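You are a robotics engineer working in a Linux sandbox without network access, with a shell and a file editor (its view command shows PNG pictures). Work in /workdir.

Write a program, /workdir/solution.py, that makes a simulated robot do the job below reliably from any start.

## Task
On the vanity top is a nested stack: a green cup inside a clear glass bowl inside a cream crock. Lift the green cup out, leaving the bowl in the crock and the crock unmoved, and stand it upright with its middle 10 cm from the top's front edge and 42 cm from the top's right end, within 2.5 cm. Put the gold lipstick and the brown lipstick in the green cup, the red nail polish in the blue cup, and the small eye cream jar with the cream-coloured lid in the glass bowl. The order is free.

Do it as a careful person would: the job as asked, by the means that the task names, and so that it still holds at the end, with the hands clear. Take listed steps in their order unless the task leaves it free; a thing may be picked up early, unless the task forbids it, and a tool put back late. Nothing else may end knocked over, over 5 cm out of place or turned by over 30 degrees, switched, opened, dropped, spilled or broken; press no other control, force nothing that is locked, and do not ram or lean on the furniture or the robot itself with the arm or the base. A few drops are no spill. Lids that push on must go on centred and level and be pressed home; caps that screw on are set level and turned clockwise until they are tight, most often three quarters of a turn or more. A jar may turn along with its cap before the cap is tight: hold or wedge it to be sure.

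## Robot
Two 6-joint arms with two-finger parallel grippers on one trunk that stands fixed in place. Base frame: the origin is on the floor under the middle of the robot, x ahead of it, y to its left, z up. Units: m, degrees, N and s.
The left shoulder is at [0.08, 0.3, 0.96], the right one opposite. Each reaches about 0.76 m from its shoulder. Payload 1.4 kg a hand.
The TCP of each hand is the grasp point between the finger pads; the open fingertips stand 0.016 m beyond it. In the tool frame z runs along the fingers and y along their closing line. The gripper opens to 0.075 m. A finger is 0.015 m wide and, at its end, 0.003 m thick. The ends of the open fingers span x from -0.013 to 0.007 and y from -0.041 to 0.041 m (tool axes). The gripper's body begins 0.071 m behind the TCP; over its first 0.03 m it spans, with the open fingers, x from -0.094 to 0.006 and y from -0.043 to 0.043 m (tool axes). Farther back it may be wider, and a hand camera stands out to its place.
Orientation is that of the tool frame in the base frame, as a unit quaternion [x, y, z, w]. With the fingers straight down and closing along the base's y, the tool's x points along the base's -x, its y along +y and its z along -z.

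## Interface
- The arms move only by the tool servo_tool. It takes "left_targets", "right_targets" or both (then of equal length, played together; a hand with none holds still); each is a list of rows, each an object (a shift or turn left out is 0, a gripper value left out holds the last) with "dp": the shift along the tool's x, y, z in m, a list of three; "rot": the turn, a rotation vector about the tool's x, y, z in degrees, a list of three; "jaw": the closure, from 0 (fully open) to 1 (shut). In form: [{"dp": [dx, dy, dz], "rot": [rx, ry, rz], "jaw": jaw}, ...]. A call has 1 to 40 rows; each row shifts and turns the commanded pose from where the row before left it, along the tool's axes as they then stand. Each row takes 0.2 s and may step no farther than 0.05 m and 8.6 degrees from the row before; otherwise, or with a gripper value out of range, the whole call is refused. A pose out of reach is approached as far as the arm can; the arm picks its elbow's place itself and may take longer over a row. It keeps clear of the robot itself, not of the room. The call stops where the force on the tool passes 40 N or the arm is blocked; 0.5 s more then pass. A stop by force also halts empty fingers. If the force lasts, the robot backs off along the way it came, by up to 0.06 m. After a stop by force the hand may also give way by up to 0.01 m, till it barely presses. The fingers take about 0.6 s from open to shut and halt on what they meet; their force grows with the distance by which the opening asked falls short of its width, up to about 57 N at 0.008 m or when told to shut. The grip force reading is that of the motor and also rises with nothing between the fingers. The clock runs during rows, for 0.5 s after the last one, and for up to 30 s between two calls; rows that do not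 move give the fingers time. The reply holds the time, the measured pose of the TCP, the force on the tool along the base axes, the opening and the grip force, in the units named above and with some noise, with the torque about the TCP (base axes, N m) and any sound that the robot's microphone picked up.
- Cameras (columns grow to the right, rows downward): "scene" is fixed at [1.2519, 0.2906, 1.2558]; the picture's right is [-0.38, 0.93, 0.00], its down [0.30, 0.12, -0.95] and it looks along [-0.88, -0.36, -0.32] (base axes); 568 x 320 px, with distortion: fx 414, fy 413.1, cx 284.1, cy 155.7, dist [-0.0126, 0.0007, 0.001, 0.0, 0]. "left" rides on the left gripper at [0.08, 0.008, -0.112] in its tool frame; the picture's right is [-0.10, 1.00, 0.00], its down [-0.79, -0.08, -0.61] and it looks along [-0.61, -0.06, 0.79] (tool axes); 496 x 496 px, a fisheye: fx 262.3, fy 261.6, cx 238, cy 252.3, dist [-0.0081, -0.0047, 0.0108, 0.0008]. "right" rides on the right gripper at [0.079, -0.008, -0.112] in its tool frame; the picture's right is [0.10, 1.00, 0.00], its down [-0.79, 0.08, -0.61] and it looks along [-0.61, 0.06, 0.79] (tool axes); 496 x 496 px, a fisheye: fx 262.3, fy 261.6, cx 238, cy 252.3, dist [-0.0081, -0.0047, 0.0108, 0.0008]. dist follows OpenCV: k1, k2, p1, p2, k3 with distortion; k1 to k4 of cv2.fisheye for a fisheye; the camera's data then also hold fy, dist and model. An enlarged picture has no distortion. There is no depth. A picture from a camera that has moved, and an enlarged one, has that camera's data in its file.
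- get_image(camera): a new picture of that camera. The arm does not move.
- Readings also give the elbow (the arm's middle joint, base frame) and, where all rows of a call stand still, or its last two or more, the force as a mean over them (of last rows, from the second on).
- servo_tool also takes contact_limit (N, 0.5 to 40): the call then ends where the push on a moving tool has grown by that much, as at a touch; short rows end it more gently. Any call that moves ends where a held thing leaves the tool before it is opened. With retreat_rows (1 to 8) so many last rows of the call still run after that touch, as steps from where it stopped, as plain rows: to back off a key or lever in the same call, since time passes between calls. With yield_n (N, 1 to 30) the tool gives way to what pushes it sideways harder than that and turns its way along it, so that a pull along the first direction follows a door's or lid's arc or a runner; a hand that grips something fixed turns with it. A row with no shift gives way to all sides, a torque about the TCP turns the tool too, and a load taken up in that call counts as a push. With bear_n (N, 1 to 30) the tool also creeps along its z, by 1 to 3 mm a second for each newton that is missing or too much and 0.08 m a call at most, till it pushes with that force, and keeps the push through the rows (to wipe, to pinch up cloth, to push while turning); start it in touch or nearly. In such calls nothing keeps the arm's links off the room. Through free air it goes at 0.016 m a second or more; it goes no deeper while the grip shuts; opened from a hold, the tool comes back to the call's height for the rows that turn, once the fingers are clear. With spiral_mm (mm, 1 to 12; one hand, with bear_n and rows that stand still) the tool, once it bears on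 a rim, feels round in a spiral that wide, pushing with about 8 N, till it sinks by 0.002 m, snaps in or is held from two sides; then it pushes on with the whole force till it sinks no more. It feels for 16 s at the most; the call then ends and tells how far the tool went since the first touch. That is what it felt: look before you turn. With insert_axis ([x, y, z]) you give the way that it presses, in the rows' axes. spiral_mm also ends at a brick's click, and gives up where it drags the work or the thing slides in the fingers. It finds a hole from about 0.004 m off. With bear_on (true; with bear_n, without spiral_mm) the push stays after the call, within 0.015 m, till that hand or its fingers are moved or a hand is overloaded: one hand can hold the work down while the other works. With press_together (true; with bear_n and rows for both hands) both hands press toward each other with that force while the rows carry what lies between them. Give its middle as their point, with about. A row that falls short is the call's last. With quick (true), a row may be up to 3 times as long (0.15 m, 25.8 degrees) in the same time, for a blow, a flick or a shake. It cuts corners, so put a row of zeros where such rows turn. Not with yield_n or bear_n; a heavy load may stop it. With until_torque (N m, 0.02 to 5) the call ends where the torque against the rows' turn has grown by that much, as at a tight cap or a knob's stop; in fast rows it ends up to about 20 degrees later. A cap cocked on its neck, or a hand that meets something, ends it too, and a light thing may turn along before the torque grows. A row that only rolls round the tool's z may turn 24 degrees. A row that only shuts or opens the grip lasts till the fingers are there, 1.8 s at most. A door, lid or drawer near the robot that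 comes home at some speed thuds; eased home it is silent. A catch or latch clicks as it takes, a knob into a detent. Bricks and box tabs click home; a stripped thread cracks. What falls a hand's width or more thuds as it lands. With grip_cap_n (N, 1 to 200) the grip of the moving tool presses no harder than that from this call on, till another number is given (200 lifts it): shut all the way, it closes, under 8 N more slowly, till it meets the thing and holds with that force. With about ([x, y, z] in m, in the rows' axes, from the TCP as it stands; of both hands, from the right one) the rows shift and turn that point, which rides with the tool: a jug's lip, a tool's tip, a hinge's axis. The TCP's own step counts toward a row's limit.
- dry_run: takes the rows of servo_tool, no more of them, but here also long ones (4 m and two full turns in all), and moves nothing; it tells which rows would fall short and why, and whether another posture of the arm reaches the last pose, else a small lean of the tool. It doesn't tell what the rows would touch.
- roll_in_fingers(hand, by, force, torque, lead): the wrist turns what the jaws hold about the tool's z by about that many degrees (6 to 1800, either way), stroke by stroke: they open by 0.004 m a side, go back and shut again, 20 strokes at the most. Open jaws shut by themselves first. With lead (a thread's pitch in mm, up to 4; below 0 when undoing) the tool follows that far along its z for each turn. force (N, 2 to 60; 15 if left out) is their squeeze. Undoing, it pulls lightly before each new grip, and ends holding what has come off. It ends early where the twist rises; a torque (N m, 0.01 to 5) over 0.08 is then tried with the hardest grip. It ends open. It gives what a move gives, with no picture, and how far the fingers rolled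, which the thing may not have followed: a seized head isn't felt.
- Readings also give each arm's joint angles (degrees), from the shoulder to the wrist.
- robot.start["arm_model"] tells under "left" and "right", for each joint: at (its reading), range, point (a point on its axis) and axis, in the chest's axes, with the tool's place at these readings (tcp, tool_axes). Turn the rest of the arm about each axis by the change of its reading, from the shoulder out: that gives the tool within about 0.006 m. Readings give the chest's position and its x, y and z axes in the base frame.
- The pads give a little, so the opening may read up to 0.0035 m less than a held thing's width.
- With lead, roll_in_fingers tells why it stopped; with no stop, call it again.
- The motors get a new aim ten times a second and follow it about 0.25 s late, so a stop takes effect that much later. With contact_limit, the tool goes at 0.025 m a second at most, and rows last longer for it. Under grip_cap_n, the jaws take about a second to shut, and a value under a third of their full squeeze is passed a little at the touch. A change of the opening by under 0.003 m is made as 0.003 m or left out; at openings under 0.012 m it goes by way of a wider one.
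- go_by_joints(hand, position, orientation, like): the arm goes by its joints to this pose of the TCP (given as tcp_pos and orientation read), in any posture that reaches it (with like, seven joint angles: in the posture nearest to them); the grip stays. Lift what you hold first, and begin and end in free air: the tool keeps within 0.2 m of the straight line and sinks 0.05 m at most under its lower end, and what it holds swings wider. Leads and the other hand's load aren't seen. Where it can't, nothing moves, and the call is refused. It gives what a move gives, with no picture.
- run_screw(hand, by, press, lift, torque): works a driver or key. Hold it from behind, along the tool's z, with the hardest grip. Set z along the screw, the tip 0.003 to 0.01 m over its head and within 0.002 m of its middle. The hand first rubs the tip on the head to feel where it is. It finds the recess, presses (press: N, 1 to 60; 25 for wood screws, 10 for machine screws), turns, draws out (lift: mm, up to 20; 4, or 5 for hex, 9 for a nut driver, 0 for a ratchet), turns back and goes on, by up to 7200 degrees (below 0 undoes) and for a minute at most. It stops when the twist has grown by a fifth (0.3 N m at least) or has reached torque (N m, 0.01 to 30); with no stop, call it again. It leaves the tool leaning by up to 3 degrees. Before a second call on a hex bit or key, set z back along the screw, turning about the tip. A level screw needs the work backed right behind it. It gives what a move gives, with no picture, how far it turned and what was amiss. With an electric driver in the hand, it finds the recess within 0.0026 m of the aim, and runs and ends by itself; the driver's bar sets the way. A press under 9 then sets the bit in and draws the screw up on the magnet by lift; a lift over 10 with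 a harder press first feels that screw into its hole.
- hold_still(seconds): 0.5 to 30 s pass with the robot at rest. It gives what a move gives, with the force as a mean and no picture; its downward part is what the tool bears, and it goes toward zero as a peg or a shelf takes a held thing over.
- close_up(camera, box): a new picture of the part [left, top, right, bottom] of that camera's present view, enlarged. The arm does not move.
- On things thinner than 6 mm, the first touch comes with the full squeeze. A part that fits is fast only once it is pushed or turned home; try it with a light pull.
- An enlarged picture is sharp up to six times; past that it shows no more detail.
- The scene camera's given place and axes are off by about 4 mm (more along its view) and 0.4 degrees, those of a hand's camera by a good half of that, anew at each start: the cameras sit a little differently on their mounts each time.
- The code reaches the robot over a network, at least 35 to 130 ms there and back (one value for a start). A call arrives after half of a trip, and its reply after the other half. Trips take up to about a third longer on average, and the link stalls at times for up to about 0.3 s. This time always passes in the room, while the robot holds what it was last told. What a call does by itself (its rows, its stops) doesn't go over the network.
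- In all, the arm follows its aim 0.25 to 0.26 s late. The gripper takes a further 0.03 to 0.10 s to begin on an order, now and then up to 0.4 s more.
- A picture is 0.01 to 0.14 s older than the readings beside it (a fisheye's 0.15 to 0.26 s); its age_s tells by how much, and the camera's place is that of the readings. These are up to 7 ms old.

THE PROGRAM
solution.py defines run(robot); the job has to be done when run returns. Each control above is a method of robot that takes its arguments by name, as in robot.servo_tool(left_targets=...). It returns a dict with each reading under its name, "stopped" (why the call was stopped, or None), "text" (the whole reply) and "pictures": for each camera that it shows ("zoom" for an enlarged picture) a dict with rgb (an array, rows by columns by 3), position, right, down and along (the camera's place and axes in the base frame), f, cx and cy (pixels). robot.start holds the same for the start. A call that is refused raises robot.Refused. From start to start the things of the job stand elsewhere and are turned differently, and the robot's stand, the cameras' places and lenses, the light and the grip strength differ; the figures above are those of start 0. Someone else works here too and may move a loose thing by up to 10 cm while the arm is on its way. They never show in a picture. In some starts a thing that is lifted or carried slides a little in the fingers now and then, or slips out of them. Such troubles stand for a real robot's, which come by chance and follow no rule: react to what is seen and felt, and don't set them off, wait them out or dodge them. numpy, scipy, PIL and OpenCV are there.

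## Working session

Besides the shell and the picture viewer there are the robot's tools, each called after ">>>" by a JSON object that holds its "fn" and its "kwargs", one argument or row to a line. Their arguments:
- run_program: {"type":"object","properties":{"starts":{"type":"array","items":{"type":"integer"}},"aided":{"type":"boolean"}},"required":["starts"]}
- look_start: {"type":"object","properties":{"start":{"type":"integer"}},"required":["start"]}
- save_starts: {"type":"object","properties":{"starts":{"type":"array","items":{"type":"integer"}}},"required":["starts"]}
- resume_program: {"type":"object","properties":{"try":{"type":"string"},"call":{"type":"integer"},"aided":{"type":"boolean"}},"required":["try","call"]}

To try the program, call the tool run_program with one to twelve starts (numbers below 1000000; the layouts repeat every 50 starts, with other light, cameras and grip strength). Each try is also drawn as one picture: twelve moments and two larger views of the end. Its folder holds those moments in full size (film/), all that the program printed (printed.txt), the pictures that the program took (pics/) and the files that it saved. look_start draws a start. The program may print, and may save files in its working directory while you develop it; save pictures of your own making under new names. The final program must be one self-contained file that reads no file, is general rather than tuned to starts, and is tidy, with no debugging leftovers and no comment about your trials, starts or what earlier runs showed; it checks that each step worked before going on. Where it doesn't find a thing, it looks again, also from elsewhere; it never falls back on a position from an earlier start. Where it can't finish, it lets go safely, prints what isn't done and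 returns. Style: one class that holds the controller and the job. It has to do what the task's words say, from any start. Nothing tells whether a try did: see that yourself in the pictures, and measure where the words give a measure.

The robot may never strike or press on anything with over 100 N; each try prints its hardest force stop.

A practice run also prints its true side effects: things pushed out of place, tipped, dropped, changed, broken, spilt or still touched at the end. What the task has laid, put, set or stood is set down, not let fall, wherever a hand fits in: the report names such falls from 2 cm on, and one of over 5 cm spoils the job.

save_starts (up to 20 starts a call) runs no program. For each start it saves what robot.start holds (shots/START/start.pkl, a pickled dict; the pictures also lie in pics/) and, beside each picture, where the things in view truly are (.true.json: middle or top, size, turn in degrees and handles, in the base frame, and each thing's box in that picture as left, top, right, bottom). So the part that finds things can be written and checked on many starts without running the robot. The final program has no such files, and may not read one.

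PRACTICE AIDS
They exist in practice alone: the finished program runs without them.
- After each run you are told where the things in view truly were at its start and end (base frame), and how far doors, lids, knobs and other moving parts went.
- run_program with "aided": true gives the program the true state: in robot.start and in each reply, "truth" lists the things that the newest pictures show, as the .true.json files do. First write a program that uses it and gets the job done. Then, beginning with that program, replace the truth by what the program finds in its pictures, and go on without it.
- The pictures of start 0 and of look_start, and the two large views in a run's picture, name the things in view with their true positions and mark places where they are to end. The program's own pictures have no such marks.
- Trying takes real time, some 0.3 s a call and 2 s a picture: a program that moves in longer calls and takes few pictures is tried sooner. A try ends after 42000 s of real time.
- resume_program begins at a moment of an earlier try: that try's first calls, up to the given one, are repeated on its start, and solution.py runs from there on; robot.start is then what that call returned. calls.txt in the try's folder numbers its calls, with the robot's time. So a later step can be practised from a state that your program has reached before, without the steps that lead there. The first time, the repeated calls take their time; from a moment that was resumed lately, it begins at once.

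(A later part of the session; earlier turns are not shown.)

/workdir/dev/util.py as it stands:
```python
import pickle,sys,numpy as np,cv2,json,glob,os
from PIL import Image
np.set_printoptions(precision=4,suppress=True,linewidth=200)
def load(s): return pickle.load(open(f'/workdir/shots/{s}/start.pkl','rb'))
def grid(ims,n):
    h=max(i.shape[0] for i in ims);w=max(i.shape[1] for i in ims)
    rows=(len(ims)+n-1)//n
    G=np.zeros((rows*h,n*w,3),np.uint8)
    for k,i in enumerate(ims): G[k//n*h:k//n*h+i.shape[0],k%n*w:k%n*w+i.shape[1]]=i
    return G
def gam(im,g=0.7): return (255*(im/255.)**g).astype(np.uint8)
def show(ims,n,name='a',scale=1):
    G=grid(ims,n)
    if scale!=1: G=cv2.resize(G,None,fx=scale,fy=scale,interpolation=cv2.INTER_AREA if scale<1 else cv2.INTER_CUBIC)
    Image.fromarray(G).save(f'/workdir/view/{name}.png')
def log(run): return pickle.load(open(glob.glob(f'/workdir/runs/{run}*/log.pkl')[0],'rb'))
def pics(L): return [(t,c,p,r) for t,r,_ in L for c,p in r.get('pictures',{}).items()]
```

>>> {"fn": "run_program", "kwargs": {
  "starts": [0,5,10],
  "aided": true
}}

```text
start 0: the program ran to its end; ended at 58 s after 49 calls; force stops 0; side effects: none; picture: runs/006_start0/film.png
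truly, at the start (base frame, m): tumbler middle [0.636, -0.099, 0.92], turned -135.0 degrees; right vanity top top [0.643, -0.064, 0.86], turned -135.0 degrees; eye cream jar middle [0.523, -0.014, 0.878], turned -135.0 degrees; glass blending bowl middle [0.636, -0.099, 0.892], turned -135.0 degrees; lipstick middle [0.566, 0.057, 0.893], turned -135.0 degrees; nail polish bottle middle [0.389, -0.12, 0.878], turned -135.0 degrees; rinse cup middle [0.512, -0.192, 0.908], turned 76.0 degrees; lipstick middle [0.445, -0.064, 0.893], turned -135.0 degrees; nail polish cap middle [0.389, -0.12, 0.913], turned -135.0 degrees; lipstick cap middle [0.445, -0.064, 0.91], turned -135.0 degrees; lipstick cap middle [0.566, 0.057, 0.91], turned -135.0 degrees; salt crock middle [0.636, -0.099, 0.898], turned -135.0 degrees; eye cream jar lid middle [0.523, -0.014, 0.893], turned -135.0 degrees; right vanity drawer middle [0.568, -0.105, 0.705], slid to 0.0 (shut 0.0, open 0.328); right tip-out tray middle [0.734, 0.277, 0.717], turned to -0.0 degrees (shut 0.0, open 40.0); room spray middle [0.783, -0.32, 0.981], turned -175.0 degrees
truly, at the end (base frame, m): tumbler middle [0.636, -0.099, 0.92], turned -135.0 degrees; right vanity top top [0.643, -0.064, 0.86], turned -135.0 degrees; eye cream jar middle [0.523, -0.014, 0.878], turned -135.0 degrees; glass blending bowl middle [0.636, -0.099, 0.892], turned -135.0 degrees; lipstick middle [0.566, 0.057, 0.893], turned -135.0 degrees; nail polish bottle middle [0.389, -0.12, 0.878], turned -135.0 degrees; rinse cup middle [0.512, -0.192, 0.908], turned 76.0 degrees; lipstick middle [0.445, -0.064, 0.893], turned -135.0 degrees; nail polish cap middle [0.389, -0.12, 0.913], turned -135.0 degrees; lipstick cap middle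 [0.445, -0.064, 0.91], turned -135.0 degrees; lipstick cap middle [0.566, 0.057, 0.91], turned -135.0 degrees; room spray button middle [0.783, -0.32, 1.114], slid to -0.0 (shut 0.0, open 0.003); salt crock middle [0.636, -0.099, 0.898], turned -135.0 degrees; eye cream jar lid middle [0.523, -0.014, 0.893], turned -135.0 degrees; room spray middle [0.783, -0.32, 0.981], turned -175.0 degrees
truly, parts that move: right vanity drawer slides from 0 (shut) to 328 (open) mm: 0 at the start, 0 to 0 on the way, 0 at the end; right tip-out tray turns from 0 (shut) to 40 (open) degrees: -0 at the start, -0 to -0 on the way, -0 at the end; room spray button slides from 0 (shut) to 3 (open) mm: -0 at the start, -0 to -0 on the way, -0 at the end; detangler spray button slides from 0 (shut) to 6 (open) mm: -0 at the start, -0 to -0 on the way, -0 at the end; curl mist spray button slides from 0 (shut) to 6 (open) mm: -0 at the start, -0 to -0 on the way, -0 at the end
rot [ 0.19 -0.19 -0.29] F [4.2, 1.7, 3.1] w 0.075 None q [28.0, 17.2, 0.0, 70.5, 47.2, 89.1, -0.8] []
move right t 18.8 err [-2.5518 -0.4103  2.3856] rot [ 0.15 -0.2   0.16] F [-1.6, -0.3, -0.5] w 0.075 None q [26.3, 22.3, 0.0, 63.3, 72.6, 85.8, -10.3] []
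move right t 20.6 err [-0.3242 -0.4821 -1.8644] rot [-0.35  0.34  0.2 ] F [1.8, 1.3, 0.6] w 0.075 None q [16.1, -3.6, 0.0, 103.3, 35.2, 82.8, -7.4] []
move right t 22.2 err [-2.1921 -1.8279  0.6587] rot [ 0.3  -0.1  -0.22] F [-4.1, -2.5, -3.7] w 0.075 None q [23.0, 1.3, 0.0, 93.7, 46.4, 83.7, -7.5] []
move right t 26.3 err [-1.3889  1.7038 -0.2   ] rot [ 0.15 -0.27  0.35] F [-2.1, 0.5, -2.4] w 0.075 None q [13.1, 7.5, 0.0, 79.6, 56.9, 87.4, 86.5] []
move right t 27.9 err [ 0.5988 -0.7967 -1.6   ] rot [0.01 0.46 0.01] F [3.4, 1.3, 2.8] w 0.075 None q [27.1, 1.0, 0.0, 95.9, 33.9, 99.5, 98.2] []
move right t 31.4 err [ 3.2  0.3 -3.4] rot [-0.11  0.34 -0.03] F [2.4, 0.0, 0.4] w 0.075 None q [-16.0, -5.2, 0.0, 89.3, 67.1, 82.2, -14.0] []
move left t 35.0 err [-0.2012  2.4835  4.8501] rot [-0.2  -0.54  0.63] F [-2.0, 3.3, -1.7] w 0.075 None q [37.0, 30.5, 0.0, 46.3, 78.6, 84.0, -13.4] []
move left t 36.9 err [-0.7024  2.6184  4.8315] rot [-0.12 -0.51 -0.27] F [-6.6, 2.3, -4.0] w 0.075 None q [25.9, 38.4, 0.0, 36.1, 75.2, 83.1, -12.1] []
move left t 39.0 err [ 1.6875  0.0407 -5.7218] rot [ 0.41  0.41 -0.42] F [3.7, -2.8, 2.6] w 0.075 None q [44.3, 22.7, 0.0, 63.6, 46.4, 96.1, 5.6] []
move left t 40.7 err [-2.7627  3.5015  1.2111] rot [-0.01  0.27  0.44] F [-4.5, 5.1, -3.5] w 0.075 None q [44.4, 33.1, 0.0, 53.9, 41.0, 83.9, -4.5] []
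move left t 43.3 err [-0.9814  0.1724  7.5805] rot [-0.45 -0.42 -0.  ] F [-6.7, 2.3, -3.0] w 0.075 None q [24.0, 40.3, 0.0, 38.6, 62.6, 82.5, -9.2] []
move left t 45.6 err [ 0.7992  0.7467 -5.0652] rot [ 0.83  0.66 -0.69] F [5.1, -4.2, 1.6] w 0.075 None q [44.2, 25.1, 0.0, 70.5, 31.2, 91.7, 1.1] []
move left t 47.3 err [ 2.1722 -1.5984 -8.3714] rot [ 0.63  0.47 -0.54] F [1.0, -0.3, -2.4] w 0.075 None q [44.7, 23.5, 0.0, 62.2, 50.0, 102.4, 12.0] []
move left t 51.0 err [-0.2287 -0.665  -2.9   ] rot [0.24 0.52 0.26] F [2.5, -4.1, 1.9] w 0.075 None q [43.2, 5.2, 0.0, 93.7, 29.5, 103.5, -79.4] []
move left t 52.9 err [-1.8805  0.361   2.7   ] rot [-0.35 -0.11  0.1 ] F [-7.9, 6.1, -5.9] w 0.075 None q [37.7, 43.0, 0.0, 31.3, 62.0, 87.6, -92.3] []
move left t 57.6 err [-0.2  0.7 -0.8] rot [ 0.42 -0.27 -0.24] F [-5.2, -3.0, -6.3] w 0.075 None q [-16.4, -6.2, 0.0, 89.7, 67.1, 82.0, -14.6] []

start 5: the program ran to its end; ended at 58 s after 49 calls; force stops 0; side effects: none; picture: runs/006_start5/film.png
truly, at the start (base frame, m): tumbler middle [0.601, -0.134, 0.92], turned -135.0 degrees; right vanity top top [0.608, -0.099, 0.86], turned -135.0 degrees; eye cream jar middle [0.488, -0.049, 0.878], turned -135.0 degrees; lipstick middle [0.53, 0.021, 0.893], turned -135.0 degrees; nail polish bottle middle [0.354, -0.156, 0.878], turned -135.0 degrees; rinse cup middle [0.446, -0.24, 0.908], turned -73.0 degrees; lipstick middle [0.41, -0.099, 0.893], turned -135.0 degrees; nail polish cap middle [0.354, -0.156, 0.913], turned -135.0 degrees; lipstick cap middle [0.41, -0.099, 0.91], turned -135.0 degrees; eye cream jar lid middle [0.488, -0.049, 0.893], turned -135.0 degrees; lipstick cap middle [0.53, 0.021, 0.91], turned -135.0 degrees; right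 vanity drawer middle [0.532, -0.14, 0.705], slid to 0.0 (shut 0.0, open 0.328); salt crock middle [0.601, -0.134, 0.898], turned -135.0 degrees; right tip-out tray middle [0.698, 0.242, 0.717], turned to -0.0 degrees (shut 0.0, open 40.0)
truly, at the end (base frame, m): tumbler middle [0.601, -0.134, 0.92], turned -135.0 degrees; right vanity top top [0.608, -0.099, 0.86], turned -135.0 degrees; eye cream jar middle [0.488, -0.049, 0.878], turned -135.0 degrees; glass blending bowl middle [0.601, -0.134, 0.892], turned -135.0 degrees; lipstick middle [0.53, 0.021, 0.893], turned -135.0 degrees; nail polish bottle middle [0.354, -0.156, 0.878], turned -135.0 degrees; rinse cup middle [0.446, -0.24, 0.908], turned -73.0 degrees; lipstick middle [0.41, -0.099, 0.893], turned -135.0 degrees; nail polish cap middle [0.354, -0.156, 0.913], turned -135.0 degrees; lipstick cap middle [0.41, -0.099, 0.91], turned -135.0 degrees; salt crock middle [0.601, -0.134, 0.898], turned -135.0 degrees; eye cream jar lid middle [0.488, -0.049, 0.893], turned -135.0 degrees; room spray button middle [0.748, -0.355, 1.114], slid to -0.0 (shut 0.0, open 0.003); room spray middle [0.748, -0.355, 0.981], turned -175.0 degrees; lipstick cap middle [0.53, 0.021, 0.91], turned -135.0 degrees; detangler spray button middle [0.785, -0.293, 1.108], slid to -0.0 (shut 0.0, open 0.006)
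truly, parts that move: right vanity drawer slides from 0 (shut) to 328 (open) mm: 0 at the start, 0 to 0 on the way, 0 at the end; right tip-out tray turns from 0 (shut) to 40 (open) degrees: -0 at the start, -0 to -0 on the way, -0 at the end; room spray button slides from 0 (shut) to 3 (open) mm: -0 at the start, -0 to -0 on the way, -0 at the end; detangler spray button slides from 0 (shut) to 6 (open) mm: -0 at the start, -0 to -0 on the way, -0 at the end; curl mist spray button slides from 0 (shut) to 6 (open) mm: -0 at the start, -0 to -0 on the way, -0 at the end
.12  ] rot [-0.3   0.54 -0.87] F [2.3, 0.3, 3.0] w 0.0749 None q [22.4, -6.5, 0.0, 94.3, 48.6, 83.6, -6.6] []
move right t 19.1 err [-1.1555 -2.779   4.2076] rot [ 0.16 -0.24 -0.57] F [0.1, -1.4, 1.1] w 0.0749 None q [29.1, 5.5, 0.0, 99.8, 25.8, 79.8, -8.8] []
move right t 21.1 err [-3.1105  1.6252  4.2968] rot [ 0.24 -0.84  0.4 ] F [-7.4, -3.4, -3.5] w 0.0749 None q [22.8, 35.6, 0.0, 56.6, 39.8, 92.0, 1.7] []
move right t 23.6 err [3.4247 0.559  2.5051] rot [-0.21 -0.04 -0.44] F [3.4, 1.4, 3.6] w 0.0749 None q [18.4, 1.8, 0.0, 85.0, 58.1, 86.7, -5.0] []
move right t 27.6 err [-0.6787 -2.0455  5.2   ] rot [ 0.3  -0.17 -0.62] F [-2.6, -0.8, -0.1] w 0.0749 None q [33.9, 1.0, 0.0, 92.4, 39.7, 89.0, -90.9] []
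move right t 29.6 err [-1.4639  2.3033  0.1   ] rot [0.37 0.03 0.65] F [-2.6, -1.4, -2.9] w 0.0749 None q [33.6, 13.3, 0.0, 64.1, 85.3, 94.2, -75.7] []
move right t 33.8 err [-0.7  0.7 -1.5] rot [-0.37  0.68  0.49] F [1.3, 0.4, 0.5] w 0.0749 None q [-16.0, -5.5, 0.0, 89.0, 68.2, 82.3, -14.6] []
move left t 37.8 err [1.3981 2.4085 4.7993] rot [-0.34 -0.45  0.44] F [-4.1, 3.4, -2.7] w 0.0749 None q [33.9, 36.5, 0.0, 50.3, 48.1, 85.3, -4.8] []
move left t 39.5 err [ 1.1888  1.2829 -4.4162] rot [ 0.25  0.8  -0.13] F [3.6, 0.0, 1.2] w 0.0749 None q [35.6, 33.8, 0.0, 43.6, 74.0, 96.5, 11.7] []
move left t 42.0 err [ 3.3291  1.2923 -3.8292] rot [0.62 0.67 0.4 ] F [2.8, -3.6, 3.2] w 0.0749 None q [49.9, 11.4, 0.0, 82.9, 32.1, 84.9, -3.5] []
move left t 43.6 err [1.5228 0.797  3.6663] rot [-0.15  0.15 -0.36] F [-3.6, 3.9, -3.3] w 0.0749 None q [51.2, 47.9, 0.0, 26.1, 63.1, 87.8, -2.0] []
move left t 45.6 err [ 1.2195 -2.0866 -6.4931] rot [ 0.73  0.82 -0.67] F [5.1, -5.2, 3.0] w 0.0749 None q [42.1, 33.2, 0.0, 58.4, 35.5, 100.0, 7.2] []
move left t 47.2 err [ 1.9605  0.695  -6.1589] rot [-0.01  0.33  0.34] F [-1.4, 1.0, -1.4] w 0.0749 None q [49.7, 32.2, 0.0, 56.0, 44.8, 96.5, 6.3] []
move left t 48.8 err [ 0.2747 -0.5341 -7.0551] rot [0.8  0.76 0.19] F [3.7, -4.6, 2.4] w 0.0749 None q [47.7, 27.4, 0.0, 65.4, 35.5, 83.2, -5.2] []
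move left t 52.6 err [-0.1373 -1.4021  3.    ] rot [-0.04 -0.86 -0.42] F [-6.2, 2.4, -4.0] w 0.0749 None q [31.8, 40.2, 0.0, 31.9, 72.1, 77.0, 71.6] []
move left t 54.2 err [-1.3265 -1.2869 -2.2   ] rot [ 0.29  0.81 -0.42] F [3.4, -2.3, 3.5] w 0.0749 None q [28.4, 21.6, 0.0, 58.7, 71.0, 79.5, 72.3] []
move left t 57.6 err [-0.6 -1.  -1. ] rot [0.16 0.45 0.28] F [2.2, 0.0, 0.6] w 0.0749 None q [-16.0, -5.6, 0.0, 89.0, 68.0, 82.5, -13.8] []

start 10: the program ran to its end; ended at 59 s after 49 calls; force stops 0; side effects: none; picture: runs/006_start10/film.png
truly, at the start (base frame, m): tumbler middle [0.707, -0.028, 0.92], turned -135.0 degrees; right vanity top top [0.714, 0.007, 0.86], turned -135.0 degrees; eye cream jar middle [0.594, 0.057, 0.878], turned -135.0 degrees; glass blending bowl middle [0.707, -0.028, 0.892], turned -135.0 degrees; lipstick middle [0.636, 0.127, 0.893], turned -135.0 degrees; nail polish bottle middle [0.46, -0.049, 0.878], turned -135.0 degrees; rinse cup middle [0.571, -0.141, 0.908], turned -171.0 degrees; lipstick middle [0.516, 0.007, 0.893], turned -135.0 degrees; nail polish cap middle [0.46, -0.05, 0.913], turned -135.0 degrees; lipstick cap middle [0.636, 0.127, 0.91], turned -135.0 degrees; eye cream jar lid middle [0.594, 0.057, 0.893], turned -135.0 degrees; lipstick cap middle [0.516, 0.007, 0.91], turned -135.0 degrees; right vanity drawer middle [0.638, -0.034, 0.705], slid to 0.0 (shut 0.0, open 0.328); salt crock middle [0.707, -0.028, 0.898], turned -135.0 degrees; right tip-out tray middle [0.805, 0.348, 0.717], turned to -0.0 degrees (shut 0.0, open 40.0)
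truly, at the end (base frame, m): tumbler middle [0.707, -0.028, 0.92], turned -135.0 degrees; right vanity top top [0.714, 0.007, 0.86], turned -135.0 degrees; eye cream jar middle [0.594, 0.057, 0.878], turned -135.0 degrees; glass blending bowl middle [0.707, -0.028, 0.892], turned -135.0 degrees; lipstick middle [0.636, 0.127, 0.893], turned -135.0 degrees; nail polish bottle middle [0.46, -0.049, 0.878], turned -135.0 degrees; rinse cup middle [0.571, -0.141, 0.908], turned -171.0 degrees; lipstick middle [0.516, 0.007, 0.893], turned -135.0 degrees; nail polish cap middle [0.46, -0.05, 0.913], turned -135.0 degrees; lipstick cap middle [0.636, 0.127, 0.91], turned -135.0 degrees; lipstick cap middle [0.516, 0.007, 0.91], turned -135.0 degrees; eye cream jar lid middle [0.594, 0.057, 0.893], turned -135.0 degrees
truly, parts that move: right vanity drawer slides from 0 (shut) to 328 (open) mm: 0 at the start, 0 to 0 on the way, 0 at the end; right tip-out tray turns from 0 (shut) to 40 (open) degrees: -0 at the start, -0 to -0 on the way, -0 at the end; room spray button slides from 0 (shut) to 3 (open) mm: -0 at the start, -0 to -0 on the way, -0 at the end; detangler spray button slides from 0 (shut) to 6 (open) mm: -0 at the start, -0 to -0 on the way, -0 at the end; curl mist spray button slides from 0 (shut) to 6 (open) mm: -0 at the start, -0 to -0 on the way, -0 at the end
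-1.6683 -3.6468] rot [-0.58  0.82 -0.69] F [3.9, 2.5, 2.4] w 0.075 None q [31.2, 21.6, 0.0, 75.4, 44.2, 87.0, -3.7] []
move right t 18.7 err [-0.9848 -1.3392  1.1488] rot [ 0.51 -0.18 -0.03] F [-4.2, -4.1, -4.0] w 0.075 None q [32.1, 30.5, 0.0, 42.9, 78.0, 87.7, -3.7] []
move right t 20.8 err [-0.4587 -1.0831  8.3837] rot [ 0.02 -0.44  0.22] F [-0.5, 0.3, 1.4] w 0.075 None q [31.6, 32.7, 0.0, 62.2, 36.6, 94.0, 3.3] []
move right t 23.0 err [ 2.3619  3.7888 -3.6196] rot [-0.09  0.17 -0.14] F [3.9, 3.3, 2.2] w 0.075 None q [26.3, 19.5, 0.0, 72.8, 54.6, 84.4, -8.3] []
move right t 27.0 err [ 0.5528 -0.6341  2.9   ] rot [-0.05 -0.49  0.3 ] F [-2.6, -1.1, -0.9] w 0.075 None q [14.5, 36.2, 0.0, 34.1, 80.4, 83.0, 77.1] []
move right t 29.2 err [ 0.8781 -2.5568  3.8   ] rot [-0.23 -0.18 -0.27] F [-3.7, -1.8, -0.5] w 0.075 None q [22.7, 37.0, 0.0, 48.0, 43.1, 82.5, 83.8] []
move right t 33.4 err [ 4.5 -2.1  0.8] rot [ 0.09 -0.13 -0.33] F [3.0, -0.4, 1.5] w 0.075 None q [-16.6, -4.7, 0.0, 88.0, 67.7, 81.8, -14.1] []
move left t 36.9 err [1.1908 1.159  2.0641] rot [-0.16 -0.52  0.65] F [-5.9, 3.2, -4.9] w 0.075 None q [24.2, 28.2, 0.0, 53.6, 57.5, 81.6, -9.9] []
move left t 38.8 err [ 1.6353  1.1335 -4.0267] rot [ 0.24  0.71 -0.1 ] F [3.5, -1.3, 2.0] w 0.075 None q [30.6, 8.0, 0.0, 90.1, 31.1, 84.4, -4.3] []
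move left t 40.9 err [ 0.2867 -0.1957  5.7324] rot [-0.25 -0.77  0.6 ] F [-2.5, 1.5, 0.2] w 0.075 None q [20.7, 44.6, 0.0, 37.5, 55.2, 79.0, -12.1] []
move left t 42.9 err [1.859  3.4342 4.6747] rot [-0.16 -0.43 -0.06] F [-1.3, 1.1, 0.2] w 0.075 None q [34.1, 44.5, 0.0, 38.5, 48.1, 93.7, 3.2] []
move left t 44.7 err [ 4.1765  1.339  -6.5069] rot [0.2  0.48 0.63] F [4.7, -3.6, 2.1] w 0.075 None q [33.9, 36.9, 0.0, 52.0, 52.5, 89.5, -0.5] []
move left t 46.7 err [ 0.1686 -0.2132 -6.3064] rot [0.28 0.79 0.29] F [5.5, -1.8, 2.3] w 0.075 None q [21.7, 25.4, 0.0, 73.4, 38.1, 87.1, -3.0] []
move left t 48.7 err [1.1577 2.369  2.4556] rot [-0.4  -0.55 -0.23] F [-3.7, 3.1, -1.9] w 0.075 None q [33.9, 25.4, 0.0, 64.2, 39.1, 98.3, 6.8] []
move left t 52.8 err [ 2.4592 -2.3553 -1.6   ] rot [-0.11  0.1   0.37] F [2.4, -3.0, 0.7] w 0.075 None q [31.9, 7.8, 0.0, 88.1, 35.3, 82.8, -96.0] []
move left t 54.8 err [ 0.8007 -2.8297  4.5   ] rot [-0.43 -0.7  -0.7 ] F [3.1, -3.0, 3.1] w 0.075 None q [30.3, 47.6, 0.0, 23.1, 65.2, 99.7, -79.8] []
move left t 59.0 err [ 3.2  2.9 -0.4] rot [ 0.47 -0.02  0.01] F [3.3, 0.4, 0.7] w 0.075 None q [-16.5, -5.1, 0.0, 88.6, 67.4, 82.2, -14.6] []
```

```bash
cd /workdir; python3 - <<'E'
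import sys; sys.path.insert(0,'dev')
from util import *
st,L=log('006_start10')
P=pics(L)
show([p['rgb'] for t,c,p,r in P if c in('left','right')][3:15],4,'b',0.9)
ims=[p['rgb'][:,124:444] for t,c,p,r in P if c=='zoom'][:4]
st,L=log('006_start5')
P=pics(L)
ims+=[p['rgb'][:,124:444] for t,c,p,r in P if c=='zoom'][:4]
show([gam(i,0.85) for i in ims],4,'a',1.3)
E
```

```text
(no output)
```

View /workdir/view/b.png

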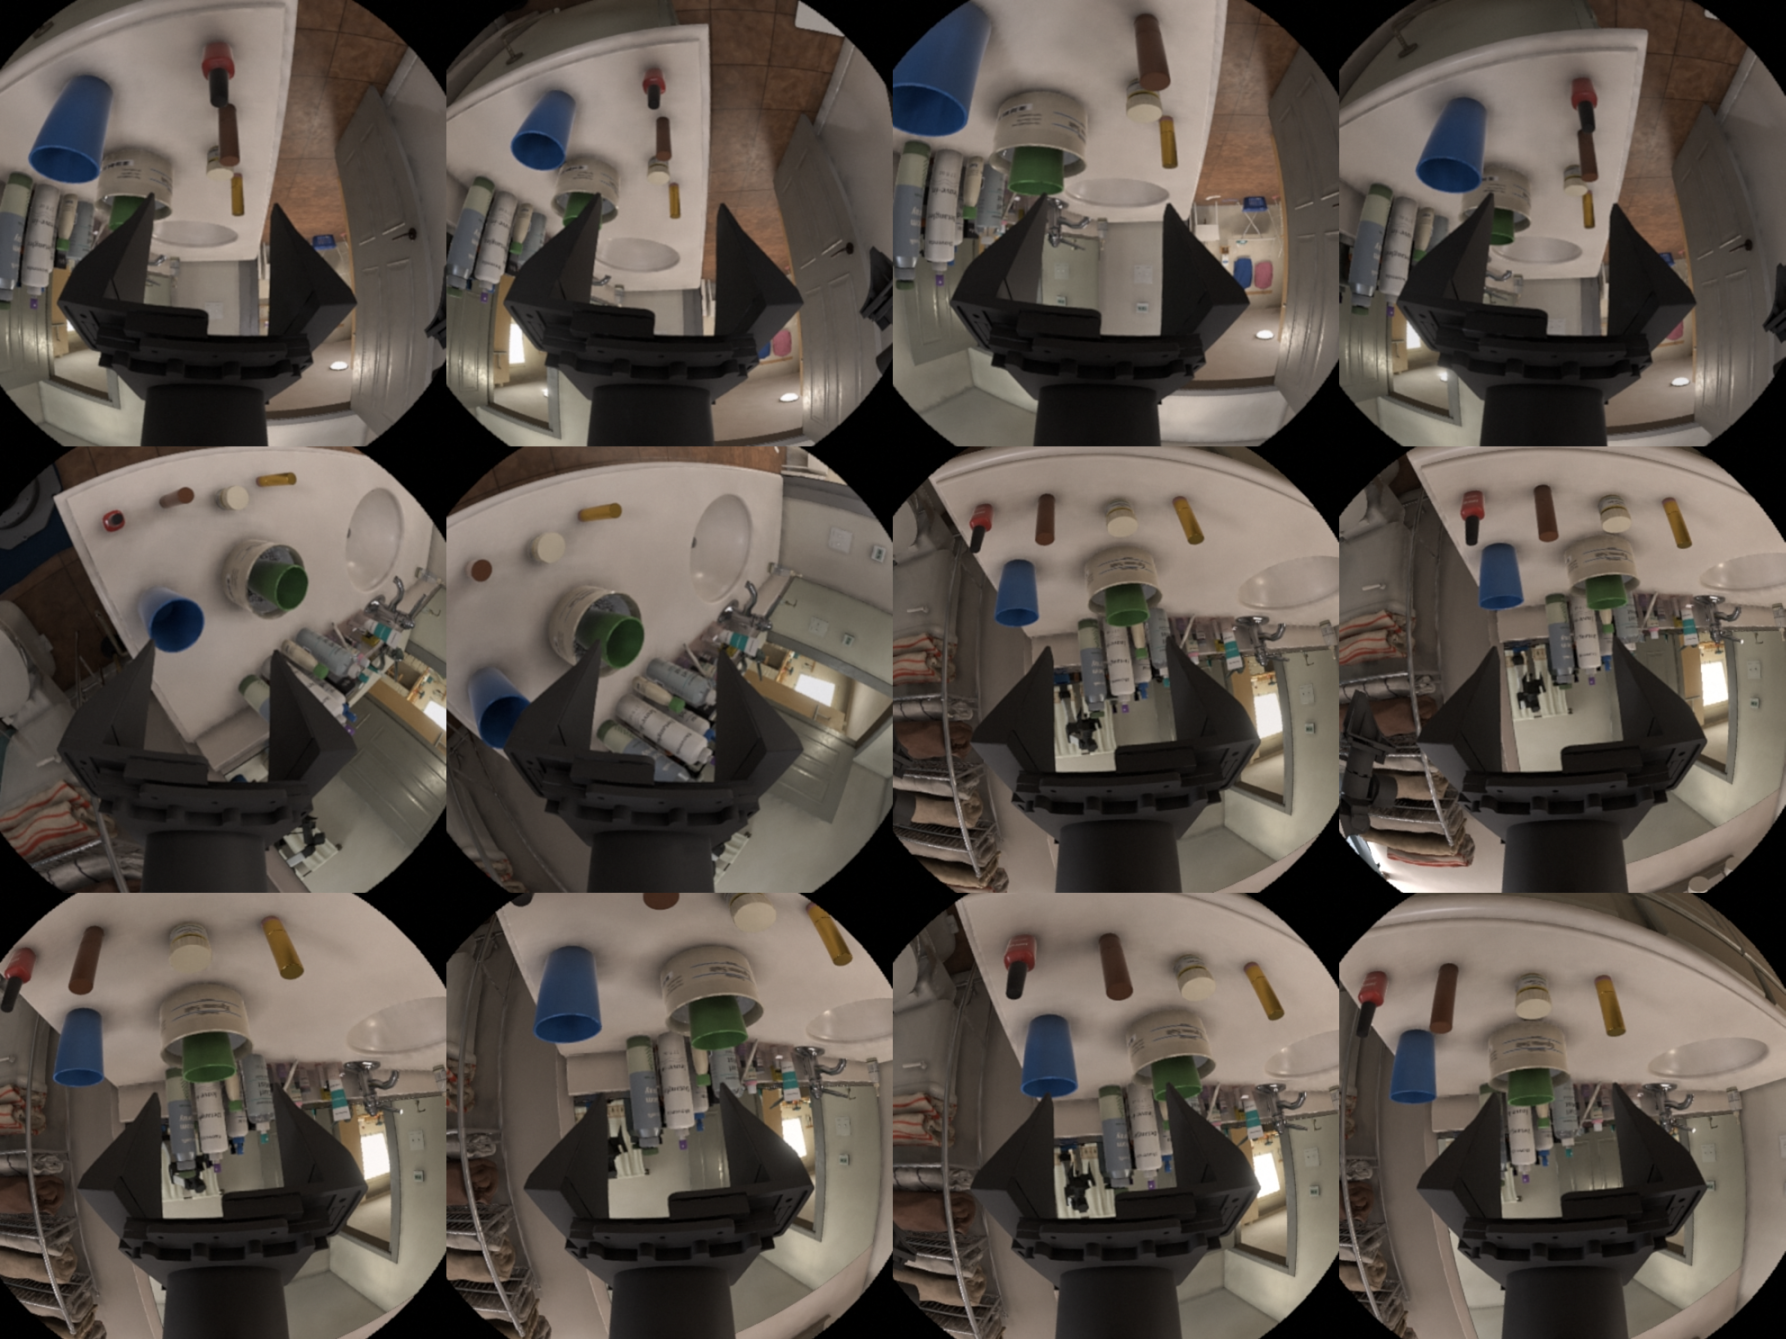

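View /workdir/view/a.png

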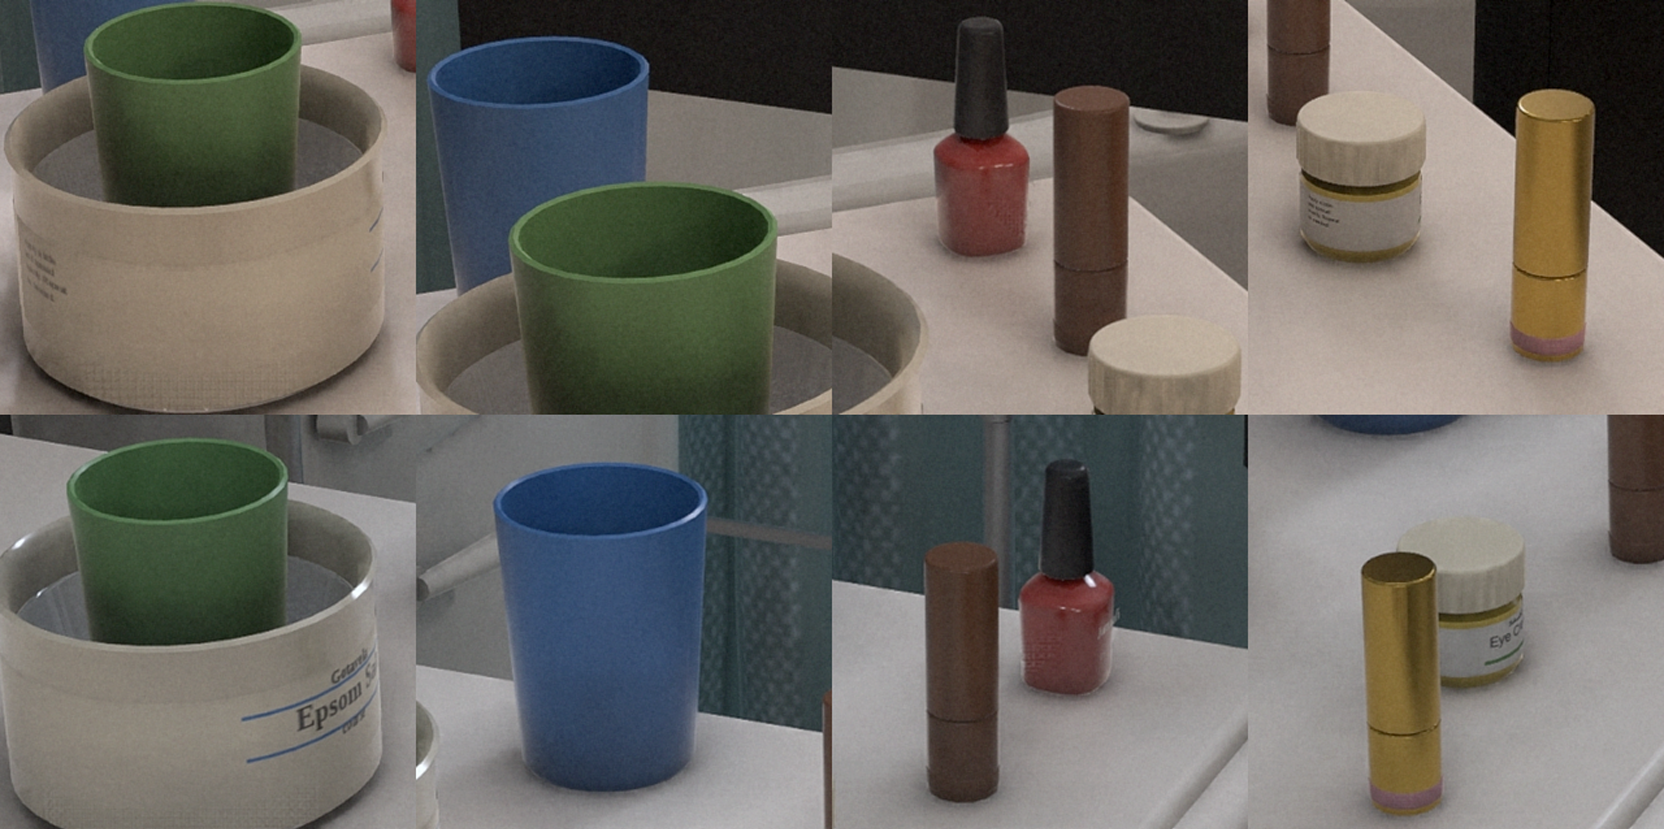

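```bash
cd /workdir; cat > dev/cols.py <<'E'
import sys; sys.path.insert(0,'dev')
from util import *
def proj(p,P):
    d=(P-p['position'])@np.array([p['right'],p['down'],p['along']]).T
    x=d[...,:2]/d[...,2:]; r2=(x**2).sum(-1,keepdims=True); k=p['dist']
    x=x*(1+k[0]*r2+k[1]*r2**2)
    return x*[p['f'],p['fy']]+[p['cx'],p['cy']]
S={}
for s in range(50):
    p=load(s)['pictures']['scene']; im=cv2.GaussianBlur(p['rgb'].astype(np.float32),(0,0),0.6)
    T=json.load(open(f'shots/{s}/pics/000_scene.true.json'))['things']
    top=np.array([t for t in T if 'top' in t][0]['top'])
    def at(P):
        u=np.round(proj(p,np.array(P))).astype(int); return im[np.clip(u[...,1],0,319),np.clip(u[...,0],0,567)]
    g=np.stack(np.meshgrid(np.linspace(-.1,.1,9),np.linspace(-.1,.1,9),[0]),-1).reshape(-1,3)
    W=np.median(at(top+g+[0.03,0.1,0]),0); S.setdefault('white',[]).append(np.r_[W.mean(),np.log(W[0]/W[1]),np.log(W[2]/W[1])])
    def add(n,P):
        c=(at(P)+4)/(W+4); S.setdefault(n,[]).append([np.log(c.mean()),np.log(c[0]/c[1]),np.log(c[2]/c[1])])
    for t in T:
        if 'centre' not in t: continue
        c=np.array(t['centre']); n=t['name']
        if n=='tumbler': add('green',c+[0,0,0.025])
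        if n=='rinse cup': add('blue',c+[0,0,0.03])
        if n=='lipstick cap': add('gold' if c[0]>top[0]-0.13 else 'brown',c)
        if n=='nail polish bottle': add('red',c)
        if n=='nail polish cap': add('black',c)
        if n=='eye cream jar lid': add('lid',c+[0,0,0.006])
        if n=='eye cream jar': add('label',c+[0,0,-0.012])
        if n=='salt crock': add('crock',c+[0,0,-0.03])
    for k in range(5): add('top',top+g[np.random.randint(81)]+[0.03,0.1,0])
for n,v in S.items(): print(n.ljust(6),*[np.percentile(np.array(v)[:,k],[3,20,50,80,97]).round(2) for k in range(3)])
E
python3 dev/cols.py
```

```text
white  [122.82 135.72 143.54 157.3  171.51] [0.03 0.05 0.08 0.1  0.13] [-0.14 -0.09 -0.07 -0.04 -0.  ]
green  [-1.45 -1.15 -1.05 -0.95 -0.78] [-0.43 -0.33 -0.31 -0.29 -0.26] [-0.57 -0.45 -0.43 -0.4  -0.34]
label  [-1.03 -0.85 -0.67 -0.56 -0.4 ] [0.   0.02 0.05 0.17 0.21] [-0.73 -0.55 -0.15 -0.06 -0.03]
red    [-1.23 -1.12 -1.02 -0.88 -0.7 ] [0.23 0.38 0.53 0.63 0.68] [-0.16 -0.06 -0.04 -0.01  0.02]
blue   [-1.46 -1.12 -0.95 -0.85 -0.8 ] [-0.8  -0.48 -0.4  -0.37 -0.32] [0.35 0.38 0.4  0.44 0.57]
black  [-2.02 -1.87 -1.72 -1.59 -0.93] [-0.23 -0.09 -0.01  0.04  0.07] [-0.06 -0.01  0.02  0.05  0.08]
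brown  [-1.37 -1.26 -1.18 -1.11 -0.61] [0.06 0.28 0.31 0.33 0.49] [-0.26 -0.22 -0.2  -0.16 -0.03]
gold   [-1.04 -0.82 -0.67 -0.58 -0.35] [0.07 0.18 0.2  0.22 0.24] [-0.88 -0.74 -0.69 -0.58 -0.16]
crock  [-0.57 -0.46 -0.37 -0.32 -0.29] [0.03 0.04 0.05 0.07 0.09] [-0.16 -0.13 -0.11 -0.1  -0.07]
lid    [-0.09 -0.    0.05  0.1   0.18] [-0.02 -0.01 -0.01 -0.    0.01] [-0.08 -0.06 -0.04 -0.03  0.  ]
top    [-0.69 -0.21 -0.01  0.05  0.17] [-0.02 -0.01  0.    0.02  0.06] [-0.11 -0.02 -0.    0.01  0.04]
```

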